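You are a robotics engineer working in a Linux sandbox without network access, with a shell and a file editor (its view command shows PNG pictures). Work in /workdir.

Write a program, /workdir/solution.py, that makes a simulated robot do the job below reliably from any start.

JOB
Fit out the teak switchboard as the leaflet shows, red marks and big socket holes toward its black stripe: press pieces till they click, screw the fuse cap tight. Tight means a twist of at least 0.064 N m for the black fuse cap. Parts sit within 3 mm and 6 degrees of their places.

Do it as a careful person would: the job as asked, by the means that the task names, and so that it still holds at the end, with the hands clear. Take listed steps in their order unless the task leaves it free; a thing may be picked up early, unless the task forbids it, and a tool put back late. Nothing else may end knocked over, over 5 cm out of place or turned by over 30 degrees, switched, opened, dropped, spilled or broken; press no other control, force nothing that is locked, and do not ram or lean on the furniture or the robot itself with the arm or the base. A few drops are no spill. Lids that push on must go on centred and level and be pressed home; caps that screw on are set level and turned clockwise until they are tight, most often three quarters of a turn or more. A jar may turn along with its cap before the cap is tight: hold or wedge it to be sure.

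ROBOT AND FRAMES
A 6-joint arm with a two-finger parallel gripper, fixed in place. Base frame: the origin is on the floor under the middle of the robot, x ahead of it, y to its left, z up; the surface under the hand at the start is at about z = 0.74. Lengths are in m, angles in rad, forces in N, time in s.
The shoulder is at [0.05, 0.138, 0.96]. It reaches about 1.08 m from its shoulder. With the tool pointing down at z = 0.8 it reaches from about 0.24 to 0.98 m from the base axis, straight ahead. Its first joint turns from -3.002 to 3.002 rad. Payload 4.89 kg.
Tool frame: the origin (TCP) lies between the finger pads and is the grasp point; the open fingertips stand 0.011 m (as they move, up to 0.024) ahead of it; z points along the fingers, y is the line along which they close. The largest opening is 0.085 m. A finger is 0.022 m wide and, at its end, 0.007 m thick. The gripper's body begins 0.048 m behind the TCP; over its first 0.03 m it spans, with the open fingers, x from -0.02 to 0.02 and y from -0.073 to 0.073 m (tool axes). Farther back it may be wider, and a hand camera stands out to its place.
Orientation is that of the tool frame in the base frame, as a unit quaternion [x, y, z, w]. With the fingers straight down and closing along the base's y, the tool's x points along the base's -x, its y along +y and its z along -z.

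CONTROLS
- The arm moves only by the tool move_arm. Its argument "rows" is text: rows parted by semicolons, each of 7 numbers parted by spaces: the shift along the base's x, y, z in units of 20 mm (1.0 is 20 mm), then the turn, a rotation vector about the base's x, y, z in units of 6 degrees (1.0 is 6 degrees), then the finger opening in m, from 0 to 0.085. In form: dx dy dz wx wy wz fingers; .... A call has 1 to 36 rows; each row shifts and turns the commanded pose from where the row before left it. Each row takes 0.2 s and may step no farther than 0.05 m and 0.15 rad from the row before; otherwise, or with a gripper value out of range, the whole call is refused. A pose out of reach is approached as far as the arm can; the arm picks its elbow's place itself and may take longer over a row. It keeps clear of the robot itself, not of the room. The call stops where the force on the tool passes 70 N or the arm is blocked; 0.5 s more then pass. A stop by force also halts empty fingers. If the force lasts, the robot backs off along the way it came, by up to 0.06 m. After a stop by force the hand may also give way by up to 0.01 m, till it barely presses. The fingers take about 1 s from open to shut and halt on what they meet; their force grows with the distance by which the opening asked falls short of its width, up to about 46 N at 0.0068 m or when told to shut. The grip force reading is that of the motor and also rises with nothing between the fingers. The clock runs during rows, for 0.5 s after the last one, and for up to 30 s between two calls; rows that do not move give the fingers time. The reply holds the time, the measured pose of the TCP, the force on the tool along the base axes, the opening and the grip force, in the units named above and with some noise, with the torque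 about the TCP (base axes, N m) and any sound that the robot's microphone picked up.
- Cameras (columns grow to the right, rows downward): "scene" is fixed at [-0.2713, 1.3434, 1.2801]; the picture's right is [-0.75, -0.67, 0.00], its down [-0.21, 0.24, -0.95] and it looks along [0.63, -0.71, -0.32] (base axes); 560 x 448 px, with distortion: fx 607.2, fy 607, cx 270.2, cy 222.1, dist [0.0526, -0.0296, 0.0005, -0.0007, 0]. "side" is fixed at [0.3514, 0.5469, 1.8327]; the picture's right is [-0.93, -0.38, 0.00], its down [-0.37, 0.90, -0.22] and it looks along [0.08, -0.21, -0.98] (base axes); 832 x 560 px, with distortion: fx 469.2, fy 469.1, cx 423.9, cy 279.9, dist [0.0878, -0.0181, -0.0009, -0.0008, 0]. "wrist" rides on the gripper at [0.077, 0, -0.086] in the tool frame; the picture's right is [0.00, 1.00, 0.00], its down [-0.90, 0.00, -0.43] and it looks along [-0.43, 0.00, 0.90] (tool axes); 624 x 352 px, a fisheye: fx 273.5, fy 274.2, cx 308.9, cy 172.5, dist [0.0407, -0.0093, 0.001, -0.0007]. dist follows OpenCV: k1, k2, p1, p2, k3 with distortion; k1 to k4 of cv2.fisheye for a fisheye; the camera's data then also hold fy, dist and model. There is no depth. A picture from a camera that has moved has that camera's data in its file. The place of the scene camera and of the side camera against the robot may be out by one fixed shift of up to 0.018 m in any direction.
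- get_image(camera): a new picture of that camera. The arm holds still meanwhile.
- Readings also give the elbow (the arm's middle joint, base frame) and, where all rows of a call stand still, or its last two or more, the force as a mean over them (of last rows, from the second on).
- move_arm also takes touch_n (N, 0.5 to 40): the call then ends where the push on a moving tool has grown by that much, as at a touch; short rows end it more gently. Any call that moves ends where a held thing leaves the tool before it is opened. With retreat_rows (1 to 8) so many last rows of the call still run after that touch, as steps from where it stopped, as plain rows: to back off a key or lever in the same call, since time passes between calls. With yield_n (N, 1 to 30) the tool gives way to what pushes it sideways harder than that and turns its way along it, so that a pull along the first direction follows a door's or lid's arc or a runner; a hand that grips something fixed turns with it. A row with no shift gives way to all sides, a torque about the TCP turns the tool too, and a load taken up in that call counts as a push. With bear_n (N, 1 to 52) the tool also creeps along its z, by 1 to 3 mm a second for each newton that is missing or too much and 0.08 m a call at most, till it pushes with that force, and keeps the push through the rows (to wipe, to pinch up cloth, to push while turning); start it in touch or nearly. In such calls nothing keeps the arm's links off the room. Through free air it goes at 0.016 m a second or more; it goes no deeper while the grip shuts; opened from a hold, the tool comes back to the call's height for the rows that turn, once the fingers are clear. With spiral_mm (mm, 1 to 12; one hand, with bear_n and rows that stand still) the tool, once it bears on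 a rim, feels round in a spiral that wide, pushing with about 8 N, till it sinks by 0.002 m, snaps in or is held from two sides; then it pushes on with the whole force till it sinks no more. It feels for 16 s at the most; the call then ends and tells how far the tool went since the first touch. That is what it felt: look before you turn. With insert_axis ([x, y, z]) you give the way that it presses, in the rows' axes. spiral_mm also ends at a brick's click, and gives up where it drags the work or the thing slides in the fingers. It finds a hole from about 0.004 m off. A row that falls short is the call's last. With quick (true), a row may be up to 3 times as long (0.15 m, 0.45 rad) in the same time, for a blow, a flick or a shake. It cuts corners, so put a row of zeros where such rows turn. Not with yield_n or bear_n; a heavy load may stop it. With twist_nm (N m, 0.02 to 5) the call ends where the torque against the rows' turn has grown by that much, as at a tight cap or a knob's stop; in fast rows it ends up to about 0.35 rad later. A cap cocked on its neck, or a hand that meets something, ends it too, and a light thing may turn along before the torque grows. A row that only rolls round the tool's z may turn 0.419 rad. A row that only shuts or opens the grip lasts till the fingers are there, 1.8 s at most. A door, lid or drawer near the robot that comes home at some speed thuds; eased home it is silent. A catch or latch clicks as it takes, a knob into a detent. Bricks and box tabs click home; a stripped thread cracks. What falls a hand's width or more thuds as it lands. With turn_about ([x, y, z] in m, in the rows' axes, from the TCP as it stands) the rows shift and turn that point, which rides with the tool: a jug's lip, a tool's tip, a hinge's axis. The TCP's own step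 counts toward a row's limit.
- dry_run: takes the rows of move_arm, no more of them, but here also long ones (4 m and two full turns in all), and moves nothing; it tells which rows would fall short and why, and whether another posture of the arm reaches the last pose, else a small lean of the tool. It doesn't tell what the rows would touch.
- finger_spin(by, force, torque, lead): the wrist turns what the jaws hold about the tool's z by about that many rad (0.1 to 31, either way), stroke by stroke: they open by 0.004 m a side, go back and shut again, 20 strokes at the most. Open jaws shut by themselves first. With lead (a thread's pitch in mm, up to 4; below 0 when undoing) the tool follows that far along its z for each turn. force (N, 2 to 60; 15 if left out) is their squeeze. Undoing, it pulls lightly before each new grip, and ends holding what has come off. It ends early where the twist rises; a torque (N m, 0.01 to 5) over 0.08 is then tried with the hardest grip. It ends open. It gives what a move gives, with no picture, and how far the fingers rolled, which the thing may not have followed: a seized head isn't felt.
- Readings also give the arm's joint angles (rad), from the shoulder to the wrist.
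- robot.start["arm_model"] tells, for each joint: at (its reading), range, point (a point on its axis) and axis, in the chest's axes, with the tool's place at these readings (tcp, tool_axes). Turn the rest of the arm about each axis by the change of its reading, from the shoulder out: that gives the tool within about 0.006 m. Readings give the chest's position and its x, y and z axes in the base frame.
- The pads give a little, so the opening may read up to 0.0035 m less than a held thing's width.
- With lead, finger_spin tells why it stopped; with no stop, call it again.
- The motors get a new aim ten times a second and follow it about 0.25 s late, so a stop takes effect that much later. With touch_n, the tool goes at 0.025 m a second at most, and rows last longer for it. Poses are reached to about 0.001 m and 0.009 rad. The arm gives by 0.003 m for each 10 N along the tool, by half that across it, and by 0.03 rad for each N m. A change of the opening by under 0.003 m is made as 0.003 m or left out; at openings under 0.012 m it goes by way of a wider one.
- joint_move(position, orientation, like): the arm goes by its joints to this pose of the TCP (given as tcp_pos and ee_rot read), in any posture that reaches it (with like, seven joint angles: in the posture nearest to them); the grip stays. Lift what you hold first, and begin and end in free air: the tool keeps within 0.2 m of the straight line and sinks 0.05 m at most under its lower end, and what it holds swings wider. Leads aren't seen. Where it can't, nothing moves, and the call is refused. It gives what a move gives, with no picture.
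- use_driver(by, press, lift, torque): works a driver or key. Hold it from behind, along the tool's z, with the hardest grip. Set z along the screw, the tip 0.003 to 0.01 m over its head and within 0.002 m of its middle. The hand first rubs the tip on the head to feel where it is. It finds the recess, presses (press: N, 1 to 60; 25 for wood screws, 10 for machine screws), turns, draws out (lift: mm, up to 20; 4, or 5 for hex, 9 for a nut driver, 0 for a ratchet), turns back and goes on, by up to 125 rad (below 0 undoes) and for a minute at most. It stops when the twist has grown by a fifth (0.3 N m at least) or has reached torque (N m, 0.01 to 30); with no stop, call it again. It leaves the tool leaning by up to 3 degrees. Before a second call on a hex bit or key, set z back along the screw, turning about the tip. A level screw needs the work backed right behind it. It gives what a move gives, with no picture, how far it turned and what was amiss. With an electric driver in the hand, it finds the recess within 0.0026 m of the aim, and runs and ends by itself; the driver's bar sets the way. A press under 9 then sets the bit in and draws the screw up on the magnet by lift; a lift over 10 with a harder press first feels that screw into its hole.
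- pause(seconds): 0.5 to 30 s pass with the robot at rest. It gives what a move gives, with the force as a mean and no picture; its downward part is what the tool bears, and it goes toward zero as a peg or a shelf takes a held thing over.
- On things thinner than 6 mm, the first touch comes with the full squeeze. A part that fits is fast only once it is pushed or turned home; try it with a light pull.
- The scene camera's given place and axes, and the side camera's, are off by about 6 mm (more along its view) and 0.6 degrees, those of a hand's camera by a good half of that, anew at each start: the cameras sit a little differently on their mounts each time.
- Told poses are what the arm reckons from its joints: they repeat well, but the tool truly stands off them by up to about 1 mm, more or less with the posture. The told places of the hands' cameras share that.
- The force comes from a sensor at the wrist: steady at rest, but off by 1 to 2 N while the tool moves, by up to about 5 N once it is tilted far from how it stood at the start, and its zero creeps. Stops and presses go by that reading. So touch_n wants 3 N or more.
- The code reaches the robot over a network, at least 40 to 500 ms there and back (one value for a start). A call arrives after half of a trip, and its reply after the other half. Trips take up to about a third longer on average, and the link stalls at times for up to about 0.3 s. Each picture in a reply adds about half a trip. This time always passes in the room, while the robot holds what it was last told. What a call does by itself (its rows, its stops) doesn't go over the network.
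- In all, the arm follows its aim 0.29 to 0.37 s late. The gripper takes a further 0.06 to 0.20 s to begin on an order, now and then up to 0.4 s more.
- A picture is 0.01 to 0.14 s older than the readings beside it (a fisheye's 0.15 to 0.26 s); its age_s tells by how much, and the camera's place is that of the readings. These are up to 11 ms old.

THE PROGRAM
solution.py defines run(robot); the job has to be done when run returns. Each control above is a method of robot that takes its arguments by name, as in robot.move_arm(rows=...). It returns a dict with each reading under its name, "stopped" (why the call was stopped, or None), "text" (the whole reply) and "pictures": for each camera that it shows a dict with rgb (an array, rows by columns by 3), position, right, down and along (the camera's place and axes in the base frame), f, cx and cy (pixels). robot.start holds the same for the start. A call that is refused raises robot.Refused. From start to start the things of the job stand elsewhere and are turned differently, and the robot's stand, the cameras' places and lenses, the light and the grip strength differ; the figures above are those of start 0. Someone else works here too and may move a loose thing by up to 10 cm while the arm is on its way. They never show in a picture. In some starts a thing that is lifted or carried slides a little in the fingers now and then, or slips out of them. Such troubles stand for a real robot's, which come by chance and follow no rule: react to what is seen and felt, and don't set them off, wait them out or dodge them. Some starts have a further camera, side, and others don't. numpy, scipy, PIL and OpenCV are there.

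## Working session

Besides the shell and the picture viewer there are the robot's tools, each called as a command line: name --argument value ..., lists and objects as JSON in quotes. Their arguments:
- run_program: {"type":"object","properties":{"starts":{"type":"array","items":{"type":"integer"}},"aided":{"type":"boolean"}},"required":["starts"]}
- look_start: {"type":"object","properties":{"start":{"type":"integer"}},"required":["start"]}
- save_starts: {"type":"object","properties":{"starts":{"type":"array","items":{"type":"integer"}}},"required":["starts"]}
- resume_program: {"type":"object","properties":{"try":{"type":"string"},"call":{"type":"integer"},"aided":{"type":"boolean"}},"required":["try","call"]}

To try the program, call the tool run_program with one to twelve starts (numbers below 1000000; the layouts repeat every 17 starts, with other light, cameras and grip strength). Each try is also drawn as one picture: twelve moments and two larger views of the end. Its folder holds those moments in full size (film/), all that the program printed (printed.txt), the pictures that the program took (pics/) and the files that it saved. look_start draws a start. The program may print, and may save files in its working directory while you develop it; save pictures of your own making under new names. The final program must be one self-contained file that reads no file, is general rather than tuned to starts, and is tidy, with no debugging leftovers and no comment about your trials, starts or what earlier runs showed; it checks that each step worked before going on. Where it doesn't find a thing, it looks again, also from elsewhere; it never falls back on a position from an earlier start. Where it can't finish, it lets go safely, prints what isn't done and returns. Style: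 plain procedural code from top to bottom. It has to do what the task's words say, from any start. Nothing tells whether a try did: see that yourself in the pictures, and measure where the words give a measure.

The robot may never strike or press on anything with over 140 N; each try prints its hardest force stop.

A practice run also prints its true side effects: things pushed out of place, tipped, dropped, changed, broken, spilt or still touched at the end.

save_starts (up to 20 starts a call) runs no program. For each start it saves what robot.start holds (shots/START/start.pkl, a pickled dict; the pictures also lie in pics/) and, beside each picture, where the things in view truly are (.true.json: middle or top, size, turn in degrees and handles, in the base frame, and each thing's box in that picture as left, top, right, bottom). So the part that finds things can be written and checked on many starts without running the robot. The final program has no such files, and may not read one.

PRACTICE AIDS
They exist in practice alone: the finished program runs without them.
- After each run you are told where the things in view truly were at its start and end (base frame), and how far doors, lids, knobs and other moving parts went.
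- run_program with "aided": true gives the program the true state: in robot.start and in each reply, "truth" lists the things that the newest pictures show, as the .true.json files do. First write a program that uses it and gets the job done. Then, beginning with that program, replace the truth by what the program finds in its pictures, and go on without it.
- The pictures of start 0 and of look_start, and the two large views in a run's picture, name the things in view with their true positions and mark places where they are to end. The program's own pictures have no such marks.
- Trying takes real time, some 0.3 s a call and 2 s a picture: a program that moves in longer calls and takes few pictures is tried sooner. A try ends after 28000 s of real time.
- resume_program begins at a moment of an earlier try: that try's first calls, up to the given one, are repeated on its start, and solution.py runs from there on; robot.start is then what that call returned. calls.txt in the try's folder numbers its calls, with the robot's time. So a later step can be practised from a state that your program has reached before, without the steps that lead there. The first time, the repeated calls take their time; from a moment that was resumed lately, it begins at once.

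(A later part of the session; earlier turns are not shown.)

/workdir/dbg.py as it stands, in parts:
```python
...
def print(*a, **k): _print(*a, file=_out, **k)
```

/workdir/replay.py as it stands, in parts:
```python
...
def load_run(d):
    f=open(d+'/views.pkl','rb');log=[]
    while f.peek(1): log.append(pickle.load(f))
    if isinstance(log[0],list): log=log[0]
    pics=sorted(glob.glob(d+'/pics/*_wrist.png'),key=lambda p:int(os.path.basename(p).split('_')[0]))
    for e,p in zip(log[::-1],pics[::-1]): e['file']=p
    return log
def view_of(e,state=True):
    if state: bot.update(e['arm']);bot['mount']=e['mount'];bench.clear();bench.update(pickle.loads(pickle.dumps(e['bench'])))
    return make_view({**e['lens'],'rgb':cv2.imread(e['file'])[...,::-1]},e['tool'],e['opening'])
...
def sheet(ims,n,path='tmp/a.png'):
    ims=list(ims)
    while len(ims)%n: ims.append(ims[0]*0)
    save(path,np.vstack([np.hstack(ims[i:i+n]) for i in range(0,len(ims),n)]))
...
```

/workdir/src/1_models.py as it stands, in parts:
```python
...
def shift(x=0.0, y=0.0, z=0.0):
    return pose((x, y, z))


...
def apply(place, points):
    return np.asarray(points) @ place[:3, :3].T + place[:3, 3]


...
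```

run_program --starts '[200,201,202,203,204,205,206,207,208,209]' --aided true

```text
start 200: the program ran to its end; ended at 751 s after 434 calls; force stops 0; side effects: sb switch on the floor; picture: runs/020_start200/film.png
truly, at the start (base frame, m): cartridge fuse middle [0.62, 0.63, 0.756], turned -90.0 degrees; socket module middle [0.978, 0.09, 0.756], turned 53.0 degrees; socket module middle [0.624, 0.17, 0.756], turned 161.0 degrees; rocker switch module middle [0.92, -0.118, 0.752], turned 75.0 degrees; rocker switch module middle [0.553, 0.119, 0.752], turned 173.0 degrees; rocker switch module middle [0.597, 0.345, 0.752], turned -50.0 degrees; rocker switch module middle [0.613, -0.049, 0.752], turned 20.0 degrees; rocker switch module middle [0.788, 0.075, 0.752], turned 111.0 degrees; rocker switch module middle [0.759, 0.197, 0.752], turned 134.0 degrees; fan regulator middle [0.722, -0.143, 0.761], turned 63.0 degrees; blue bell push middle [0.622, -0.161, 0.752], turned -18.0 degrees; blank module middle [0.89, 0.334, 0.752], turned 8.0 degrees; red pilot lamp middle [0.887, 0.031, 0.752], turned 128.0 degrees; fuse holder middle [0.646, 0.078, 0.752], turned 153.0 degrees; beige cover frame middle [0.88, 0.668, 0.757], turned -89.0 degrees; beige cover frame middle [0.735, 0.655, 0.757], turned -90.0 degrees
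truly, at the end (base frame, m): cartridge fuse middle [0.62, 0.63, 0.756], turned -90.0 degrees; socket module middle [0.793, 0.285, 0.781], turned -90.0 degrees; socket module middle [0.793, 0.36, 0.781], turned -90.0 degrees; rocker switch module middle [0.707, 0.398, 0.783], turned -90.0 degrees; rocker switch module middle [0.707, 0.448, 0.783], turned -90.0 degrees; rocker switch module middle [-0.266, 1.016, 0.012], turned -99.0 degrees; rocker switch module middle [0.707, 0.423, 0.783], turned -90.0 degrees; rocker switch module middle [0.793, 0.323, 0.783], turned -90.0 degrees; rocker switch module middle [0.793, 0.398, 0.783], turned -90.0 degrees; fan regulator middle [0.722, -0.143, 0.761], turned 63.0 degrees; blue bell push middle [0.622, -0.161, 0.752], turned -18.0 degrees; blank module middle [0.89, 0.334, 0.752], turned 8.0 degrees; red pilot lamp middle [0.887, 0.031, 0.752], turned 128.0 degrees; fuse holder middle [0.646, 0.078, 0.752], turned 153.0 degrees; beige cover frame middle [0.88, 0.668, 0.757], turned -89.0 degrees; beige cover frame middle [0.735, 0.655, 0.757], turned -90.0 degrees
Not fitted: rocker, regulator, blank, bell, holder, lamp, frame, frame, knob, fuse, cap.

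start 201: the program ran to its end; ended at 1245 s after 653 calls; force stops 0; side effects: none; picture: runs/020_start201/film.png
truly, at the start (base frame, m): cartridge fuse middle [0.52, 0.58, 0.756], turned -90.0 degrees; socket module middle [0.489, -0.196, 0.756], turned -62.0 degrees; socket module middle [0.492, 0.256, 0.756], turned -93.0 degrees; rocker switch module middle [0.604, 0.043, 0.752], turned -64.0 degrees; rocker switch module middle [0.456, 0.143, 0.752], turned 0.0 degrees; rocker switch module middle [0.467, 0.35, 0.752], turned 144.0 degrees; rocker switch module middle [0.748, 0.071, 0.752], turned -15.0 degrees; rocker switch module middle [0.522, 0.04, 0.752], turned -112.0 degrees; rocker switch module middle [0.87, -0.062, 0.752], turned 13.0 degrees; fan regulator middle [0.779, -0.181, 0.761], turned 146.0 degrees; blue bell push middle [0.753, 0.002, 0.752], turned -176.0 degrees; blank module middle [0.6, -0.184, 0.752], turned 162.0 degrees; red pilot lamp middle [0.463, -0.102, 0.752], turned -166.0 degrees; fuse holder middle [0.853, 0.074, 0.752], turned 10.0 degrees; beige cover frame middle [0.782, 0.582, 0.757], turned -96.0 degrees; beige cover frame middle [0.64, 0.626, 0.757], turned -89.0 degrees
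truly, at the end (base frame, m): cartridge fuse middle [0.693, 0.372, 0.801], turned -179.0 degrees; socket module middle [0.693, 0.235, 0.781], turned -90.0 degrees; socket module middle [0.693, 0.31, 0.781], turned -90.0 degrees; rocker switch module middle [0.607, 0.398, 0.783], turned -90.0 degrees; rocker switch module middle [0.607, 0.373, 0.783], turned -90.0 degrees; rocker switch module middle [0.693, 0.272, 0.783], turned -90.0 degrees; rocker switch module middle [0.693, 0.347, 0.783], turned -90.0 degrees; rocker switch module middle [0.607, 0.348, 0.783], turned -90.0 degrees; rocker switch module middle [0.607, 0.322, 0.783], turned -89.0 degrees; fan regulator middle [0.607, 0.285, 0.787], turned -90.0 degrees; blue bell push middle [0.607, 0.248, 0.783], turned -90.0 degrees; blank module middle [0.607, 0.223, 0.781], turned -90.0 degrees; red pilot lamp middle [0.693, 0.397, 0.783], turned -90.0 degrees; fuse holder middle [0.693, 0.373, 0.785], turned 91.0 degrees; beige cover frame middle [0.607, 0.31, 0.789], turned -90.0 degrees; beige cover frame middle [0.693, 0.31, 0.789], turned -90.0 degrees
The switchboard is fitted out.

start 202: the program ran to its end; ended at 1316 s after 743 calls; force stops 0; side effects: none; picture: runs/020_start202/film.png
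truly, at the start (base frame, m): cartridge fuse middle [0.62, 0.58, 0.756], turned -90.0 degrees; socket module middle [0.817, 0.014, 0.756], turned 33.0 degrees; socket module middle [0.587, 0.241, 0.756], turned -74.0 degrees; rocker switch module middle [0.592, -0.045, 0.752], turned 180.0 degrees; rocker switch module middle [0.715, -0.183, 0.752], turned -141.0 degrees; rocker switch module middle [0.585, 0.124, 0.752], turned 138.0 degrees; rocker switch module middle [0.678, -0.096, 0.752], turned 84.0 degrees; rocker switch module middle [0.582, -0.11, 0.752], turned 63.0 degrees; rocker switch module middle [0.622, 0.034, 0.752], turned 50.0 degrees; fan regulator middle [0.705, 0.048, 0.761], turned 115.0 degrees; blue bell push middle [0.865, -0.185, 0.752], turned -144.0 degrees; blank module middle [0.862, 0.129, 0.752], turned 14.0 degrees; red pilot lamp middle [0.757, 0.125, 0.752], turned 50.0 degrees; fuse holder middle [0.963, -0.014, 0.752], turned -152.0 degrees; beige cover frame middle [0.855, 0.605, 0.757], turned -90.0 degrees; beige cover frame middle [0.74, 0.624, 0.757], turned -85.0 degrees
truly, at the end (base frame, m): cartridge fuse middle [0.62, 0.58, 0.756], turned -90.0 degrees; socket module middle [0.793, 0.235, 0.781], turned -90.0 degrees; socket module middle [0.793, 0.31, 0.781], turned -90.0 degrees; rocker switch module middle [0.707, 0.373, 0.783], turned -90.0 degrees; rocker switch module middle [0.707, 0.398, 0.783], turned -90.0 degrees; rocker switch module middle [0.793, 0.272, 0.783], turned -90.0 degrees; rocker switch module middle [0.707, 0.347, 0.783], turned -90.0 degrees; rocker switch module middle [0.707, 0.323, 0.783], turned -90.0 degrees; rocker switch module middle [0.793, 0.348, 0.783], turned -90.0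 degrees; fan regulator middle [0.707, 0.285, 0.787], turned 90.0 degrees; blue bell push middle [0.707, 0.248, 0.783], turned -90.0 degrees; blank module middle [0.707, 0.222, 0.781], turned 90.0 degrees; red pilot lamp middle [0.793, 0.397, 0.783], turned -90.0 degrees; fuse holder middle [0.793, 0.372, 0.785], turned -90.0 degrees; beige cover frame middle [0.707, 0.31, 0.789], turned -90.0 degrees; beige cover frame middle [0.793, 0.31, 0.789], turned -90.0 degrees
Not fitted: knob, fuse, cap.

start 203: the program ran to its end; ended at 1426 s after 689 calls; force stops 1, the hardest at 70 N; side effects: none; picture: runs/020_start203/film.png
truly, at the start (base frame, m): cartridge fuse middle [0.47, 0.68, 0.756], turned -90.0 degrees; socket module middle [0.601, 0.018, 0.756], turned 92.0 degrees; socket module middle [0.706, 0.144, 0.756], turned -101.0 degrees; rocker switch module middle [0.599, 0.12, 0.752], turned 45.0 degrees; rocker switch module middle [0.415, 0.23, 0.752], turned -14.0 degrees; rocker switch module middle [0.438, -0.058, 0.752], turned -60.0 degrees; rocker switch module middle [0.58, 0.218, 0.752], turned -132.0 degrees; rocker switch module middle [0.438, 0.473, 0.752], turned 3.0 degrees; rocker switch module middle [0.548, -0.104, 0.752], turned -93.0 degrees; fan regulator middle [0.805, 0.12, 0.761], turned -152.0 degrees; blue bell push middle [0.479, 0.244, 0.752], turned 141.0 degrees; blank module middle [0.674, 0.035, 0.752], turned 136.0 degrees; red pilot lamp middle [0.441, 0.16, 0.752], turned -57.0 degrees; fuse holder middle [0.762, 0.486, 0.752], turned -58.0 degrees; beige cover frame middle [0.698, 0.725, 0.757], turned -90.0 degrees; beige cover frame middle [0.555, 0.744, 0.755], turned -91.0 degrees
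truly, at the end (base frame, m): socket module middle [0.643, 0.335, 0.781], turned -90.0 degrees; socket module middle [0.643, 0.41, 0.781], turned -90.0 degrees; rocker switch module middle [0.557, 0.473, 0.783], turned -90.0 degrees; rocker switch module middle [0.557, 0.498, 0.783], turned -90.0 degrees; rocker switch module middle [0.557, 0.423, 0.783], turned -90.0 degrees; rocker switch module middle [0.643, 0.447, 0.783], turned -90.0 degrees; rocker switch module middle [0.643, 0.373, 0.783], turned -90.0 degrees; rocker switch module middle [0.557, 0.448, 0.783], turned -90.0 degrees; fan regulator middle [0.557, 0.385, 0.787], turned -90.0 degrees; blue bell push middle [0.557, 0.347, 0.783], turned -90.0 degrees; blank module middle [0.557, 0.323, 0.781], turned -90.0 degrees; red pilot lamp middle [0.643, 0.498, 0.783], turned -90.0 degrees; fuse holder middle [0.643, 0.472, 0.785], turned -90.0 degrees; beige cover frame middle [0.557, 0.41, 0.789], turned -90.0 degrees; beige cover frame middle [0.643, 0.41, 0.789], turned -90.0 degrees; regulator knob middle [0.557, 0.385, 0.806], turned -45.0 degrees
The switchboard is fitted out.

start 204: the program ran to its end; ended at 963 s after 519 calls; force stops 1, the hardest at 70 N; side effects: none; picture: runs/020_start204/film.png
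truly, at the start (base frame, m): cartridge fuse middle [0.47, 0.68, 0.756], turned -90.0 degrees; socket module middle [0.571, 0.189, 0.756], turned -130.0 degrees; socket module middle [0.405, 0.123, 0.756], turned -12.0 degrees; rocker switch module middle [0.817, 0.125, 0.752], turned 64.0 degrees; rocker switch module middle [0.553, 0.057, 0.752], turned -161.0 degrees; rocker switch module middle [0.422, 0.367, 0.752], turned -120.0 degrees; rocker switch module middle [0.434, 0.207, 0.752], turned 137.0 degrees; rocker switch module middle [0.577, -0.054, 0.752], turned 74.0 degrees; rocker switch module middle [0.397, 0.044, 0.752], turned -10.0 degrees; fan regulator middle [0.399, 0.292, 0.761], turned 76.0 degrees; blue bell push middle [0.459, 0.271, 0.752], turned -175.0 degrees; blank module middle [0.68, 0.165, 0.752], turned -83.0 degrees; red pilot lamp middle [0.687, 0.027, 0.752], turned -166.0 degrees; fuse holder middle [0.467, -0.017, 0.752], turned -118.0 degrees; beige cover frame middle [0.705, 0.705, 0.757], turned -90.0 degrees; beige cover frame middle [0.591, 0.726, 0.757], turned -89.0 degrees
truly, at the end (base frame, m): cartridge fuse middle [0.47, 0.68, 0.756], turned -90.0 degrees; socket module middle [0.643, 0.41, 0.781], turned -90.0 degrees; socket module middle [0.643, 0.335, 0.781], turned -90.0 degrees; rocker switch module middle [0.557, 0.448, 0.783], turned -90.0 degrees; rocker switch module middle [0.557, 0.473, 0.783], turned -90.0 degrees; rocker switch module middle [0.643, 0.373, 0.783], turned -90.0 degrees; rocker switch module middle [0.557, 0.498, 0.783], turned -90.0 degrees; rocker switch module middle [0.643, 0.448, 0.783], turned -90.0 degrees; rocker switch module middle [0.557, 0.423, 0.783], turned -90.0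 degrees; fan regulator middle [0.557, 0.385, 0.787], turned 90.0 degrees; blue bell push middle [0.449, 0.22, 0.752], turned -180.0 degrees; blank module middle [0.557, 0.323, 0.781], turned -90.0 degrees; red pilot lamp middle [0.687, 0.027, 0.752], turned -166.0 degrees; fuse holder middle [0.467, -0.017, 0.752], turned -118.0 degrees; beige cover frame middle [0.705, 0.705, 0.757], turned -90.0 degrees; beige cover frame middle [0.591, 0.726, 0.757], turned -89.0 degrees
Not fitted: bell, holder, lamp, frame, frame, knob, fuse, cap.

start 205: the program ran to its end; ended at 1663 s after 852 calls; force stops 0; side effects: none; picture: runs/020_start205/film.png
truly, at the start (base frame, m): cartridge fuse middle [0.62, 0.63, 0.756], turned -90.0 degrees; socket module middle [0.83, 0.182, 0.756], turned 97.0 degrees; socket module middle [0.706, -0.197, 0.756], turned -61.0 degrees; rocker switch module middle [0.808, 0.024, 0.752], turned 173.0 degrees; rocker switch module middle [0.599, 0.277, 0.752], turned -47.0 degrees; rocker switch module middle [0.923, 0.325, 0.752], turned 24.0 degrees; rocker switch module middle [0.552, -0.011, 0.752], turned -119.0 degrees; rocker switch module middle [0.654, 0.201, 0.752], turned 47.0 degrees; rocker switch module middle [0.594, 0.069, 0.752], turned 84.0 degrees; fan regulator middle [0.744, 0.077, 0.761], turned -89.0 degrees; blue bell push middle [0.667, -0.04, 0.752], turned 66.0 degrees; blank module middle [0.677, 0.088, 0.752], turned 153.0 degrees; red pilot lamp middle [0.907, 0.03, 0.752], turned -83.0 degrees; fuse holder middle [0.916, 0.209, 0.752], turned -40.0 degrees; beige cover frame middle [0.855, 0.678, 0.757], turned -90.0 degrees; beige cover frame middle [0.705, 0.673, 0.757],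 turned -96.0 degrees
truly, at the end (base frame, m): cartridge fuse middle [0.62, 0.63, 0.756], turned -90.0 degrees; socket module middle [0.793, 0.36, 0.781], turned -90.0 degrees; socket module middle [0.793, 0.285, 0.781], turned -90.0 degrees; rocker switch module middle [0.793, 0.323, 0.783], turned -90.0 degrees; rocker switch module middle [0.707, 0.423, 0.783], turned -90.0 degrees; rocker switch module middle [0.793, 0.398, 0.783], turned -90.0 degrees; rocker switch module middle [0.707, 0.373, 0.783], turned -90.0 degrees; rocker switch module middle [0.707, 0.448, 0.783], turned -90.0 degrees; rocker switch module middle [0.707, 0.398, 0.783], turned -90.0 degrees; fan regulator middle [0.707, 0.335, 0.787], turned -90.0 degrees; blue bell push middle [0.707, 0.298, 0.783], turned -90.0 degrees; blank module middle [0.707, 0.273, 0.781], turned -90.0 degrees; red pilot lamp middle [0.793, 0.448, 0.783], turned -89.0 degrees; fuse holder middle [0.793, 0.423, 0.785], turned -90.0 degrees; beige cover frame middle [0.707, 0.36, 0.789], turned -90.0 degrees; beige cover frame middle [0.793, 0.36, 0.789], turned -90.0 degrees
Not fitted: knob, fuse, cap.

start 206: the program ran to its end; ended at 2887 s after 1627 calls; force stops 0; side effects: none; picture: runs/020_start206/film.png
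truly, at the start (base frame, m): cartridge fuse middle [0.62, 0.63, 0.756], turned -90.0 degrees; socket module middle [0.69, -0.023, 0.756], turned 21.0 degrees; socket module middle [0.83, -0.064, 0.756], turned -155.0 degrees; rocker switch module middle [0.922, 0.001, 0.752], turned 7.0 degrees; rocker switch module middle [0.578, 0.368, 0.752], turned -122.0 degrees; rocker switch module middle [0.915, 0.099, 0.752], turned -101.0 degrees; rocker switch module middle [0.579, 0.076, 0.752], turned -56.0 degrees; rocker switch module middle [0.6, -0.082, 0.752], turned -165.0 degrees; rocker switch module middle [0.589, 0.223, 0.752], turned -131.0 degrees; fan regulator middle [0.874, 0.177, 0.761], turned 105.0 degrees; blue bell push middle [0.682, -0.204, 0.752], turned -96.0 degrees; blank module middle [0.664, 0.165, 0.752], turned 168.0 degrees; red pilot lamp middle [0.756, 0.157, 0.752], turned 131.0 degrees; fuse holder middle [0.826, 0.055, 0.752], turned 107.0 degrees; beige cover frame middle [0.856, 0.635, 0.757], turned -93.0 degrees; beige cover frame middle [0.713, 0.667, 0.757], turned -89.0 degrees
truly, at the end (base frame, m): cartridge fuse middle [0.62, 0.63, 0.756], turned -90.0 degrees; socket module middle [0.793, 0.285, 0.781], turned -90.0 degrees; socket module middle [0.793, 0.36, 0.781], turned -90.0 degrees; rocker switch module middle [0.922, 0.001, 0.752], turned 7.0 degrees; rocker switch module middle [0.578, 0.368, 0.752], turned -122.0 degrees; rocker switch module middle [0.915, 0.099, 0.752], turned -101.0 degrees; rocker switch module middle [0.579, 0.076, 0.752], turned -56.0 degrees; rocker switch module middle [0.6, -0.082, 0.752], turned -165.0 degrees; rocker switch module middle [0.589, 0.223, 0.752], turned -131.0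 degrees; fan regulator middle [0.874, 0.177, 0.761], turned 105.0 degrees; blue bell push middle [0.682, -0.204, 0.752], turned -96.0 degrees; blank module middle [0.664, 0.165, 0.752], turned 168.0 degrees; red pilot lamp middle [0.756, 0.157, 0.752], turned 131.0 degrees; fuse holder middle [0.826, 0.055, 0.752], turned 107.0 degrees; beige cover frame middle [0.856, 0.635, 0.757], turned -93.0 degrees; beige cover frame middle [0.713, 0.667, 0.757], turned -89.0 degrees
Not fitted: rocker, rocker, rocker, rocker, rocker, rocker, regulator, blank, bell, holder, lamp, frame, frame, knob, fuse, cap.

start 207: the program ran to its end; ended at 1355 s after 659 calls; force stops 0; side effects: none; picture: runs/020_start207/film.png
truly, at the start (base frame, m): cartridge fuse middle [0.52, 0.58, 0.756], turned -90.0 degrees; socket module middle [0.721, -0.213, 0.756], turned 36.0 degrees; socket module middle [0.616, -0.017, 0.756], turned 150.0 degrees; rocker switch module middle [0.816, 0.059, 0.752], turned 7.0 degrees; rocker switch module middle [0.783, -0.007, 0.752], turned -104.0 degrees; rocker switch module middle [0.448, 0.308, 0.752], turned 24.0 degrees; rocker switch module middle [0.474, 0.143, 0.752], turned -171.0 degrees; rocker switch module middle [0.482, -0.081, 0.752], turned -130.0 degrees; rocker switch module middle [0.697, -0.084, 0.752], turned -7.0 degrees; fan regulator middle [0.523, -0.196, 0.761], turned -119.0 degrees; blue bell push middle [0.593, 0.13, 0.752], turned 149.0 degrees; blank module middle [0.629, -0.139, 0.752], turned 57.0 degrees; red pilot lamp middle [0.81, 0.24, 0.752], turned -82.0 degrees; fuse holder middle [0.671, 0.112, 0.752], turned -27.0 degrees; beige cover frame middle [0.787, 0.619, 0.752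], turned -93.0 degrees; beige cover frame middle [0.652, 0.626, 0.757], turned -92.0 degrees
truly, at the end (base frame, m): cartridge fuse middle [0.693, 0.373, 0.801], turned 179.0 degrees; socket module middle [0.693, 0.235, 0.781], turned -90.0 degrees; socket module middle [0.693, 0.31, 0.781], turned -90.0 degrees; rocker switch module middle [0.693, 0.348, 0.783], turned -90.0 degrees; rocker switch module middle [0.607, 0.373, 0.783], turned -90.0 degrees; rocker switch module middle [0.607, 0.398, 0.783], turned -90.0 degrees; rocker switch module middle [0.693, 0.273, 0.783], turned -90.0 degrees; rocker switch module middle [0.607, 0.323, 0.783], turned -90.0 degrees; rocker switch module middle [0.607, 0.348, 0.783], turned -90.0 degrees; fan regulator middle [0.607, 0.285, 0.787], turned -90.0 degrees; blue bell push middle [0.607, 0.248, 0.783], turned -90.0 degrees; blank module middle [0.607, 0.223, 0.781], turned 90.0 degrees; red pilot lamp middle [0.693, 0.398, 0.783], turned -90.0 degrees; fuse holder middle [0.693, 0.373, 0.785], turned -91.0 degrees; beige cover frame middle [0.693, 0.31, 0.789], turned -90.0 degrees; beige cover frame middle [0.607, 0.31, 0.789], turned -90.0 degrees
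The switchboard is fitted out.

start 208: the program ran to its end; ended at 439 s after 247 calls; force stops 0; side effects: none; picture: runs/020_start208/film.png
truly, at the start (base frame, m): cartridge fuse middle [0.53, -0.205, 0.756], turned -135.0 degrees; socket module middle [0.246, -0.65, 0.756], turned -47.0 degrees; socket module middle [0.289, -0.402, 0.756], turned 41.0 degrees; rocker switch module middle [0.331, -0.834, 0.752], turned 175.0 degrees; rocker switch module middle [0.309, -0.696, 0.752], turned -72.0 degrees; rocker switch module middle [0.176, -0.798, 0.752], turned 85.0 degrees; rocker switch module middle [0.008, -0.694, 0.752], turned 141.0 degrees; rocker switch module middle [0.163, -0.508, 0.752], turned -37.0 degrees; rocker switch module middle [0.345, -0.617, 0.753], turned -123.0 degrees; fan regulator middle [0.21, -0.55, 0.761], turned 50.0 degrees; blue bell push middle [0.084, -0.775, 0.752], turned -111.0 degrees; blank module middle [0.255, -0.78, 0.752], turned 55.0 degrees; red pilot lamp middle [0.145, -0.618, 0.752], turned 77.0 degrees; fuse holder middle [0.449, -0.718, 0.752], turned 81.0 degrees; beige cover frame middle [0.714, -0.354, 0.757], turned -135.0 degrees; beige cover frame middle [0.629, -0.269, 0.757], turned -135.0 degrees
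truly, at the end (base frame, m): cartridge fuse middle [0.53, -0.205, 0.756], turned -135.0 degrees; socket module middle [0.462, -0.518, 0.781], turned -135.0 degrees; socket module middle [0.409, -0.571, 0.781], turned -135.0 degrees; rocker switch module middle [0.435, -0.545, 0.783], turned -135.0 degrees; rocker switch module middle [0.488, -0.492, 0.783], turned -135.0 degrees; rocker switch module middle [0.176, -0.798, 0.752], turned 85.0 degrees; rocker switch module middle [0.008, -0.694, 0.752], turned 141.0 degrees; rocker switch module middle [0.163, -0.508, 0.752], turned -37.0 degrees; rocker switch module middle [0.345, -0.617, 0.753], turned -123.0 degrees; fan regulator middle [0.243, -0.471, 0.761], turned 49.0 degrees; blue bell push middle [0.084, -0.775, 0.752], turned -111.0 degrees; blank module middle [0.255, -0.78, 0.752], turned 55.0 degrees; red pilot lamp middle [0.145, -0.618, 0.752], turned 77.0 degrees; fuse holder middle [0.449, -0.718, 0.752], turned 81.0 degrees; beige cover frame middle [0.714, -0.354, 0.757], turned -135.0 degrees; beige cover frame middle [0.629, -0.269, 0.757], turned -135.0 degrees
Not fitted: rocker, rocker, rocker, rocker, regulator, blank, bell, holder, lamp, frame, frame, knob, fuse, cap.

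start 209: the program ran to its end; ended at 1894 s after 770 calls; force stops 0; side effects: none; picture: runs/020_start209/film.png
truly, at the start (base frame, m): cartridge fuse middle [0.52, 0.58, 0.756], turned -90.0 degrees; socket module middle [0.616, -0.065, 0.756], turned -126.0 degrees; socket module middle [0.496, -0.026, 0.756], turned 101.0 degrees; rocker switch module middle [0.703, -0.004, 0.752], turned 180.0 degrees; rocker switch module middle [0.457, 0.279, 0.752], turned 140.0 degrees; rocker switch module middle [0.502, 0.202, 0.752], turned 52.0 degrees; rocker switch module middle [0.574, 0.058, 0.752], turned 73.0 degrees; rocker switch module middle [0.808, -0.117, 0.752], turned -50.0 degrees; rocker switch module middle [0.839, -0.015, 0.752], turned -86.0 degrees; fan regulator middle [0.65, 0.108, 0.761], turned 166.0 degrees; blue bell push middle [0.495, -0.156, 0.752], turned -148.0 degrees; blank module middle [0.511, 0.125, 0.752], turned -152.0 degrees; red pilot lamp middle [0.815, 0.25, 0.752], turned -22.0 degrees; fuse holder middle [0.8, -0.189, 0.752], turned -179.0 degrees; beige cover frame middle [0.751, 0.62, 0.757], turned -93.0 degrees; beige cover frame middle [0.629, 0.626, 0.757], turned -86.0 degrees
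truly, at the end (base frame, m): cartridge fuse middle [0.694, 0.373, 0.801], turned -179.0 degrees; socket module middle [0.693, 0.31, 0.781], turned -90.0 degrees; socket module middle [0.693, 0.235, 0.781], turned -90.0 degrees; rocker switch module middle [0.607, 0.348, 0.783], turned -90.0 degrees; rocker switch module middle [0.607, 0.373, 0.783], turned -90.0 degrees; rocker switch module middle [0.693, 0.272, 0.783], turned -90.0 degrees; rocker switch module middle [0.607, 0.398, 0.783], turned -90.0 degrees; rocker switch module middle [0.607, 0.323, 0.783], turned -90.0 degrees; rocker switch module middle [0.693, 0.348, 0.783], turned -90.0 degrees; fan regulator middle [0.607, 0.285, 0.787], turned -90.0 degrees; blue bell push middle [0.607, 0.248, 0.783], turned -90.0 degrees; blank module middle [0.607, 0.223, 0.781], turned -90.0 degrees; red pilot lamp middle [0.693, 0.397, 0.783], turned -90.0 degrees; fuse holder middle [0.693, 0.373, 0.785], turned -91.0 degrees; beige cover frame middle [0.607, 0.31, 0.789], turned -90.0 degrees; beige cover frame middle [0.693, 0.31, 0.789], turned -90.0 degrees
The switchboard is fitted out.
```

```bash
cd /workdir; cat > sb.sh <<'P'
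# setbacks of a batch: sh sb.sh 020
for d in runs/$1_*; do echo "## $d"; awk '/^==/{k=$2} /^Setback/{n++; if(n<='${2:-7}') print "  " k ":" substr($0,9)}' $d/log.txt | tr -s ' ' | cut -c1-190; done
P
sh sb.sh 020; grep -h "^spin\|^proud [fck]" runs/020_*/log.txt | paste -s | tr '\t' ';' | sed 's/proud //g; s/the twist at the wrist rose to the torque asked for/ok/g'
```

```text
## runs/020_start200
 rocker: the rocker slipped out of the fingers. call 185 t 337.6 view 45 at [ -2. -168. 130.]
 rocker: no rocker is to be had. call 332 t 595.2 view 78 at [ 92. -120. 208.]
 rocker: no rocker is to be had. call 361 t 639.6 view 91 at [ 121. -120. 208.]
 rocker: no rocker is to be had. call 384 t 671.2 view 102 at [ 152. -120. 208.]
 rocker: no rocker is to be had. call 407 t 703.5 view 113 at [ 91. -120. 208.]
 rocker: no rocker is to be had. call 430 t 738.5 view 124 at [ 121. -120. 208.]
## runs/020_start201
 lamp: no lamp is to be had. call 499 t 896.6 view 101 at [ 88. -121. 210.]
## runs/020_start202
 frame: no frame is to be had. call 570 t 1046.2 view 114 at [ 90. -119. 207.]
 knob: no knob is to be had. call 647 t 1172.2 view 139 at [ 120. -120. 207.]
 knob: no knob is to be had. call 670 t 1205.1 view 150 at [ 149. -120. 207.]
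 knob: no knob is to be had. call 693 t 1238.9 view 161 at [ 90. -119. 207.]
 knob: no knob is to be had. call 716 t 1270.7 view 172 at [ 119. -119. 207.]
 knob: no knob is to be had. call 739 t 1303.2 view 183 at [ 149. -120. 207.]
## runs/020_start203
 frame: the frame slipped out of the fingers. call 577 t 1133.2 view 109 at [-305. -47. 130.]
 knob: the knob is no longer where it was. call 616 t 1208.6 view 118 at [ -3. -134. 73.]
## runs/020_start204
 socket: the socket is no longer where it was. call 67 t 117.5 view 29 at [ 285. -194. 87.]
 bell: the fingers met something on the way to the bell. call 438 t 815.7 view 87 at [190. -96. 63.]
 bell: the fingers met something on the way to the bell. call 457 t 858.8 view 92 at [189. -95. 65.]
 bell: the fingers met something on the way to the bell. call 468 t 884.2 view 95 at [190. -95. 65.]
 bell: no bell is to be had. call 492 t 914.7 view 106 at [ 91. -120. 219.]
 bell: no bell is to be had. call 515 t 949.5 view 117 at [ 121. -119. 219.]
## runs/020_start205
 socket: the socket slipped out of the fingers. call 101 t 197.9 view 34 at [105. 38. 130.]
 rocker: the rocker does not go in. call 180 t 354.3 view 48 at [-23. 43. 95.]
 bell: the bell slipped out of the fingers. call 479 t 962.3 view 92 at [325. -79. 130.]
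 holder: the holder does not go in. call 573 t 1170.8 view 109 at [-49. 43. 95.]
 knob: no knob is to be had. call 756 t 1500.6 view 145 at [ 93. -122. 214.]
 knob: no knob is to be had. call 779 t 1537.5 view 156 at [ 123. -121. 214.]
 knob: no knob is to be had. call 802 t 1574.6 view 167 at [ 153. -122. 214.]
## runs/020_start206
 rocker: no rocker is to be had. call 419 t 751.2 view 154 at [200. 46. 205.]
 rocker: no rocker is to be had. call 720 t 1284.0 view 274 at [201. 46. 205.]
 rocker: no rocker is to be had. call 1021 t 1816.3 view 394 at [201. 46. 205.]
 rocker: no rocker is to be had. call 1322 t 2347.5 view 514 at [201. 46. 206.]
 rocker: no rocker is to be had. call 1623 t 2879.5 view 634 at [201. 46. 205.]
## runs/020_start207
## runs/020_start208
 rocker: the arm does not reach its aim. call 225 t 414.8 view 56 at [ 211. -207. 130.]
 rocker: the arm does not reach its aim. call 229 t 418.5 view 56 at [ 211. -207. 131.]
 rocker: the arm does not reach its aim. call 233 t 422.5 view 56 at [ 211. -207. 131.]
 rocker: the arm does not reach its aim. call 237 t 426.2 view 56 at [ 211. -207. 131.]
 rocker: the arm does not reach its aim. call 241 t 430.0 view 56 at [ 211. -207. 131.]
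 rocker: the arm does not reach its aim. call 245 t 433.7 view 56 at [ 211. -207. 131.]
## runs/020_start209
 blank: the fingers met something on the way to the blank. call 380 t 883.4 view 75 at [159. -87. 64.]
 blank: the fingers met something on the way to the blank. call 405 t 942.5 view 82 at [159. -89. 63.]
frame 1.6;frame 0.1;knob 0.0;fuse 0.0;spin ok 18.588;cap 1.2;frame 0.5;frame 0.1;frame 0.5;frame 0.5;knob 0.1;fuse -0.1;spin ok 18.5;cap 1.3;frame 0.2;frame -0.2;frame -0.1;frame 0.5;knob 0.2;fuse -0.3;spin ok 18.623;cap 1.3;frame -0.1;frame -0.5;knob 0.1;fuse -0.2;spin ok 18.623;cap 1.0
```

```bash
cd /workdir && for s in 200 203 205; do grep -B5 -A2 "slipped out" runs/020_start$s/log.txt | cut -c1-150 | tr -s ' '; done; sed -n 178,187p runs/020_start200/calls.txt | paste -s; grep -h "^hand" runs/020_start20[035]/log.txt | tr -s ' ' | paste -s | sed 's/hand //g'
```

```text
seen ('rocker', 0.89)
plan 33 0.045 0.004
pre 0.91 [0.13 0.02 0.03]
shut 0.0448 52.1 [-3.6, 1.6, -0.4] None
 > 185 [-3.3, 2.1, 0.0] stopped in row 3: the held thing left the tool; the commanded pose is now the measured one
Setback: the rocker slipped out of the fingers. call 185 t 337.6 view 45 at [ -2. -168. 130.]
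 > 186 [-3.6, 0.8, -1.0] heard: thud
seen ('rocker', 0.82)
seen ('frame', 0.76)
plan 0 0.0818 0.007
pre 0.69 [-0.16 -0.15 -0.09]
shut 0.0821 56.0 [-2.4, -1.0, 4.0] None
 > 577 [-0.4, 0.4, -1.4] stopped in row 3: the held thing left the tool; the commanded pose is now the measured one
Setback: the frame slipped out of the fingers. call 577 t 1133.2 view 109 at [-305. -47. 130.]
seen ('frame', 0.78)
plan 0 0.0818 0.007
seen ('socket', 0.94)
plan 0 0.045 0.002
pre 0.91 [-0.65 0.1 0.18]
shut 0.0447 58.7 [0.3, 0.4, 0.6] None
 > 101 [0.2, -0.3, -0.8] heard: thud / stopped in row 14: the held thing left the tool; the commanded pose is now the measured one
Setback: the socket slipped out of the fingers. call 101 t 197.9 view 34 at [105. 38. 130.]
seen ('socket', 0.84)
plan 0 0.045 0.002
--
seen ('bell', 0.85)
plan 33 0.045 0.007
pre 0.87 [-0.07 -0.22 -0.1 ]
shut 0.0447 58.1 [-1.0, 1.8, 3.4] None
 > 479 [-0.1, 0.8, 1.9] heard: thud / stopped in row 4: the held thing left the tool; the commanded pose is now the measured one
Setback: the bell slipped out of the fingers. call 479 t 962.3 view 92 at [325. -79. 130.]
seen ('bell', 0.91)
plan 33 0.045 0.007
178 323.3 s move_arm	179 328.2 s move_arm	180 329.7 s move_arm	181 329.8 s get_image	182 332.5 s move_arm	183 334.6 s move_arm	184 336.3 s move_arm	185 337.6 s move_arm	186 339.3 s move_arm	187 344.4 s move_arm
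0.79 [-0.08 -0.1 0.03]	0.93 [ 0.28 -0.06 0.04]	0.77 [-0.19 0.03 0.41]	0.77 [-0.29 -0.01 0.46]	0.81 [-0.2 -0.02 0.33]	0.61 [-0.05 -0.25 0.07]	0.79 [-0.16 -0.05 0.27]	0.55 [-0.33 -0.23 0.16]	0.45 [-0.59 0. 0.28]	0.67 [-0.06 -0.19 0.13]	0.73 [ 0.09 -0.13 -0.15]	0.82 [ 0.06 -0.08 -0.1 ]	0.69 [ 0.1 -0.09 -0.16]	0.66 [ 0.14 -0.16 -0.23]	0.7 [ 0.31 -0.15 -0.51]	0.53 [-0.05 -0.19 0.02]	0.66 [ 0.08 -0.17 -0.13]	0.76 [ 0.31 -0.13 -0.51]	0.76 [-0.14 -0.28 0.32]	0.74 [ 0.22 -0.13 -0.36]	0.39 [1.07 0.25 0.77]	0.81 [0.25 0.31 0.12]	0.64 [ 0.33 0. -0.16]	0.54 [-0.42 -0.12 0.2 ]	0.61 [-0.03 -0.12 0.02]	0.59 [-0.82 -0.11 0.39]	0.73 [ 0.14 -0.09 -0.07]	0.45 [ 0.08 -0.32 -0.18]	0.49 [ 0.08 -0.27 -0.17]	0.87 [-0.44 -0.1 0.21]	0.68 [ 0.02 -0.27 -0.05]	0.77 [ 0.03 -0.23 -0.05]	0.74 [-0.05 -0.14 0.08]	0.86 [-0.07 -0.12 0.12]	0.7 [-0.01 -0.09 0.02]	0.62 [-0.51 -0.02 0.24]	0.73 [ 0.03 -0.16 -0.05]	0.85 [-0.01 -0.13 0.01]	0.47 [-0.28 -0.06 0.45]	0.52 [-0.29 -0.09 0.48]	0.8 [ 0.28 -0.14 -0.13]	0.54 [ 0.6 -0.62 -0.98]	0.65 [-0.53 0.01 0.53]	0.67 [0.48 0.28 0.23]
```

View /workdir/runs/020_start200/film.png

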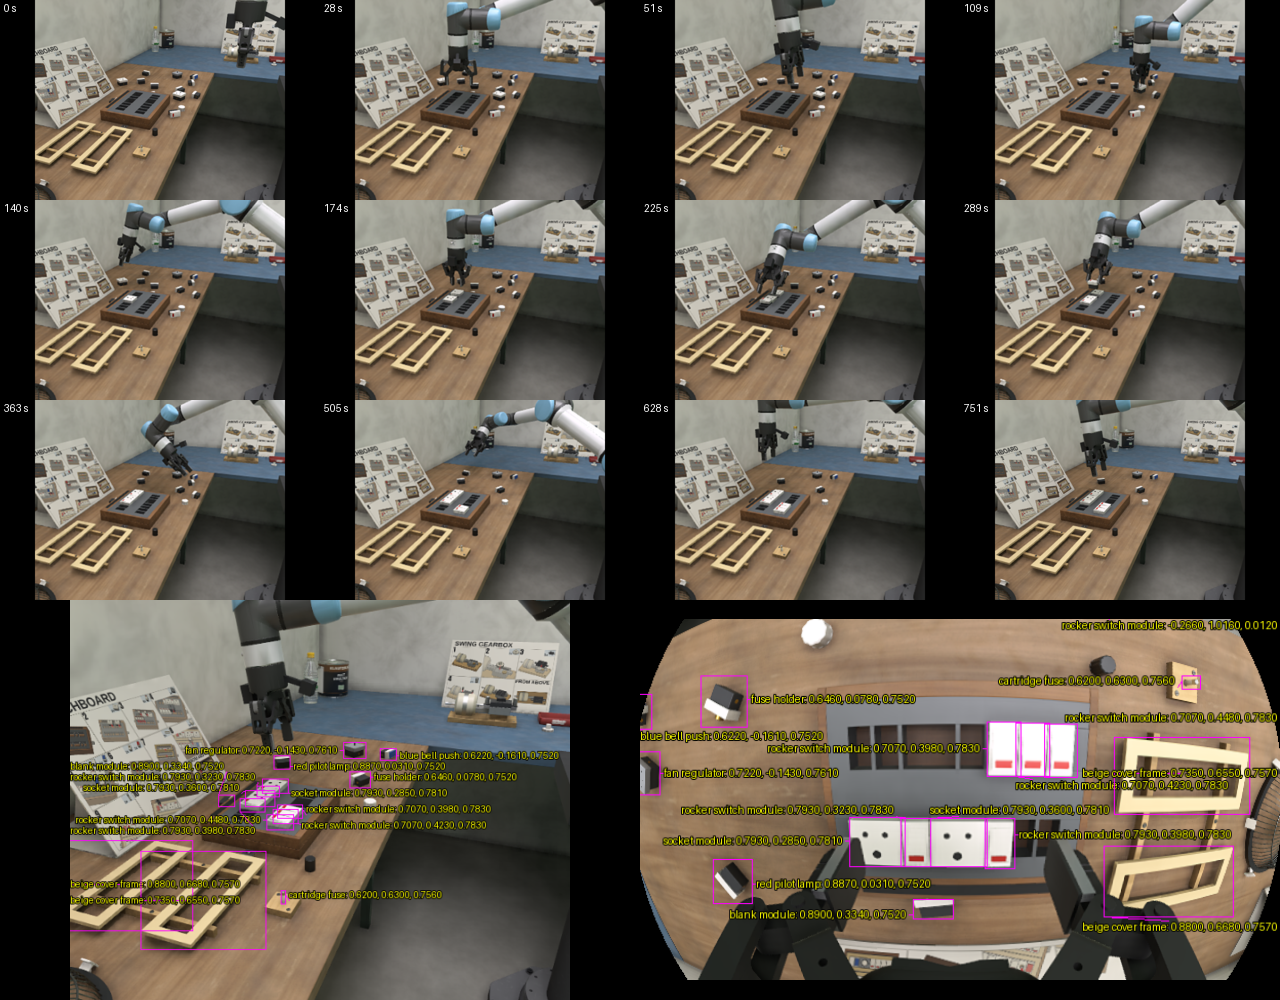

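```bash
cd /workdir && cat > t1.py <<'P'
exec(open('replay.py').read())
ims=[]
for s,v in ((200,45),(203,109),(205,34),(205,92)):
    L=load_run(f'runs/020_start{s}');T=inv(L[v]['bench']['table'])
    A={tuple(e['centre']):e for l in L[max(0,v-3):v] for e in l['truth']};known={tuple(e['centre']) for l in L[:v] for e in l['truth'] or []}
    print(s,'tool at pick',apply(T,(L[v-1]['tool']@shift(z=.045))[:3,3])*1e3,(T@L[v-1]['tool'])[:3,2])
    for l in L[v:v+2]:
        for e in l['truth']:
            if min(norm(np.subtract(e['centre'],k)) for k in known)>.003: print('  new',e['name'],apply(T,e['centre'])*1e3,e.get('yaw'),e.get('tilt'))
    ims.append(view_of(L[v])['lens']['rgb'])
print(L[v]['truth'][0])
sheet(ims,2)
P
python3 t1.py
```

```text
200 tool at pick [  -1.9 -167.    23.6] [ 0.6  0.5 -0.6]
  new rocker switch module [ -654.5 -1017.   -729.1] -99.0 83
  new rocker switch module [ -654.5 -1017.   -729.1] -99.0 83
203 tool at pick [-305.3  -47.2   25.8] [ 0.1  0.2 -1. ]
  new beige cover frame [-320.8  -37.6   17.4] -89.0 0
  new beige cover frame [-320.8  -37.6   17.4] -89.0 0
205 tool at pick [557.6 -42.6  43.6] [ 0.  0. -1.]
  new socket module [178.9  24.7  15.6] -82.0 0
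  new socket module [178.9  24.7  15.6] -82.0 0
205 tool at pick [420.5 -91.2  24.8] [-0.7  0.3 -0.7]
  new blue bell push [ 458.  -112.1   11.6] -144.0 83
  new blue bell push [ 458.  -112.1   11.6] -144.0 83
{'name': 'cartridge fuse', 'centre': [0.62, 0.63, 0.756], 'size': [0.006, 0.006, 0.032], 'yaw': -90.0, 'tilt': 0, 'foot_top_z': [0.74, 0.772]}
```

View /workdir/tmp/a.png

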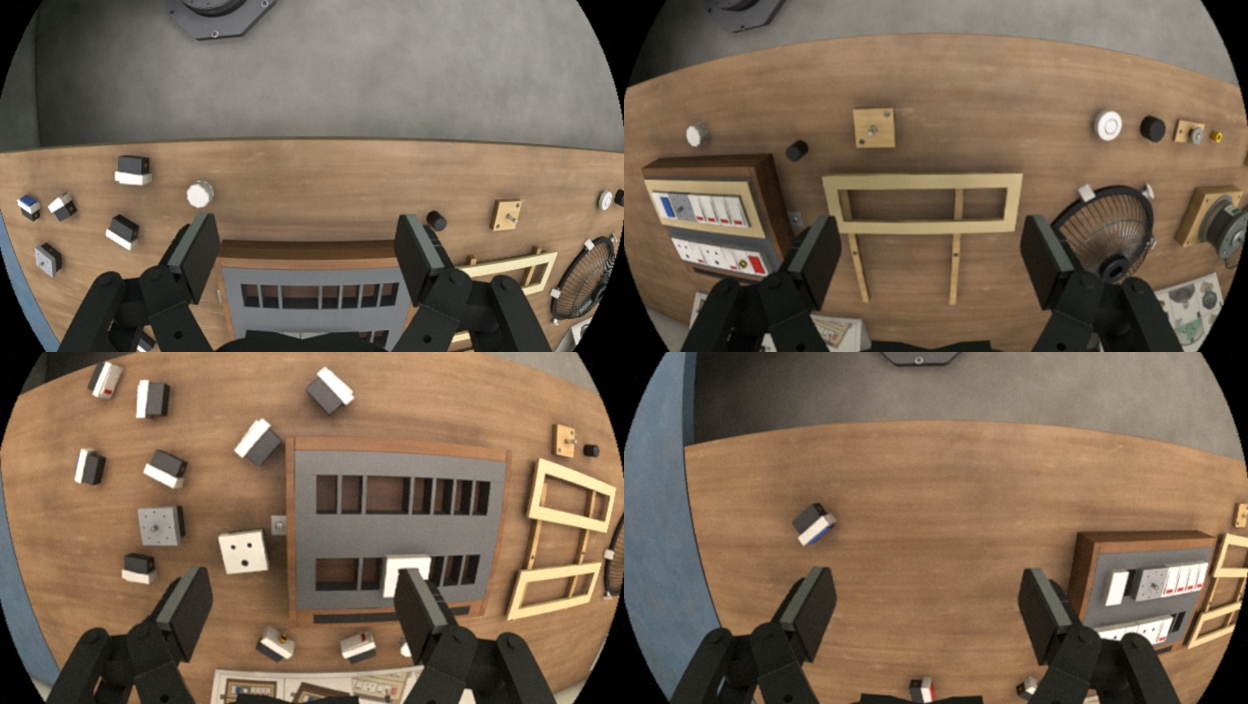

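```bash
cd /workdir
for s in 202 205; do awk '/^== knob/{p=1} p' runs/020_start$s/log.txt | head -8 | cut -c1-130| tr -s ' '; done; echo; awk '/^== rocker/{p=1} p' runs/020_start206/log.txt | head -32 | cut -c1-30 | paste -s; echo; grep -B8 -m2 "does not reach" runs/020_start208/log.txt | cut -c1-260 | tr -s ' '; echo;  awk '/^== bell/{p=1} p' runs/020_start204/log.txt | head -22 | cut -c1-130| tr -s ' '
```

```text
== knob call 600 t 1105.6
seen None
seen ('knob', 0.81)
seen ('knob', 0.78)
seen ('knob', 0.8)
Setback: no knob is to be had. call 647 t 1172.2 view 139 at [ 120. -120. 207.]
Setback: no knob is to be had. call 670 t 1205.1 view 150 at [ 149. -120. 207.]
Setback: no knob is to be had. call 693 t 1238.9 view 161 at [ 90. -119. 207.]
== knob call 719 t 1447.8
seen ('knob', 0.89)
seen ('knob', 0.88)
seen ('knob', 0.81)
Setback: no knob is to be had. call 756 t 1500.6 view 145 at [ 93. -122. 214.]
Setback: no knob is to be had. call 779 t 1537.5 view 156 at [ 123. -121. 214.]
Setback: no knob is to be had. call 802 t 1574.6 view 167 at [ 153. -122. 214.]
Setback: no knob is to be had. call 825 t 1612.5 view 178 at [ 93. -121. 214.]

== rocker call 118 t 220.8	seen None	seen None	seen None	seen None	seen None	seen None	seen None	seen None	seen None	seen None	seen None	seen None	seen None	seen None	seen None	seen None	seen None	seen None	seen None	seen None	seen None	seen None	seen None	seen None	seen None	seen None	seen None	seen None	seen None	seen None	Setback: no rocker is to be ha

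press [-0.16 -0.53 -0.14] [-1.1, 2.7, 16.7] ['snap']
proud rocker -0.1
== rocker call 215 t 398.2
seen ('rocker', 0.86)
plan 33 0.045 0.004
 > 223 [0.5, -0.9, -2.8] out of reach, approached as far as the arm can: row 14 (row 14: the arm would meet the robot's body; short by 0.003 m and 0.122 rad)
 > 224 [0.3, -1.0, -2.7] out of reach, approached as far as the arm can: row 1 (row 1: the arm would meet the robot's body; short by 0.003 m and 0.122 rad)
 > 225 [0.3, -1.0, -2.6] out of reach, approached as far as the arm can: row 1 (row 1: the arm would meet the robot's body; short by 0.003 m and 0.105 rad)
Setback: the arm does not reach its aim. call 225 t 414.8 view 56 at [ 211. -207. 130.]
 > 226 [-0.3, -1.1, -2.8] out of reach, approached as far as the arm can: row 1 (row 1: the arm would meet the robot's body; short by 0.009 m and 0.0 rad)
 > 227 [-0.3, -0.8, -2.9] out of reach, approached as far as the arm can: row 1 (row 1: the arm would meet the robot's body; short by 0.029 m and 0.0 rad)
 > 228 [0.0, -1.2, -2.9] out of reach, approached as far as the arm can: row 1 (row 1: the arm would meet the robot's body; short by 0.029 m and 0.0 rad)
 > 229 [-0.1, -1.1, -3.0] out of reach, approached as far as the arm can: row 1 (row 1: the arm would meet the robot's body; short by 0.029 m and 0.0 rad)
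Setback: the arm does not reach its aim. call 229 t 418.5 view 56 at [ 211. -207. 131.]

== bell call 413 t 763.4
seen ('bell', 0.85)
plan 83 0.045 None
pre 0.63 [0.5 0.3 0.25]
shut 0.0449 49.0 [1.1, -0.6, 1.7] None
seen ('bell', 0.83)
plan 40 0.045 0.009000000000000001
pre 0.9 [ 0.32 -0.16 -0.1 ]
Setback: the fingers met something on the way to the bell. call 438 t 815.7 view 87 at [190. -96. 63.]
seen ('holder', 0.88)
seen ('bell', 0.8)
plan 40 0.045 0.009000000000000001
pre 0.8 [ 0.43 0.13 -0.14]
Setback: the fingers met something on the way to the bell. call 457 t 858.8 view 92 at [189. -95. 65.]
seen ('bell', 0.81)
plan 40 0.045 0.009000000000000001
pre 0.79 [ 0.54 0.23 -0.17]
Setback: the fingers met something on the way to the bell. call 468 t 884.2 view 95 at [190. -95. 65.]
Setback: no bell is to be had. call 492 t 914.7 view 106 at [ 91. -120. 219.]
Setback: no bell is to be had. call 515 t 949.5 view 117 at [ 121. -119. 219.]
Not fitted: bell, holder, lamp, frame, frame, knob, fuse, cap.
== end call 517 t 959.8
```

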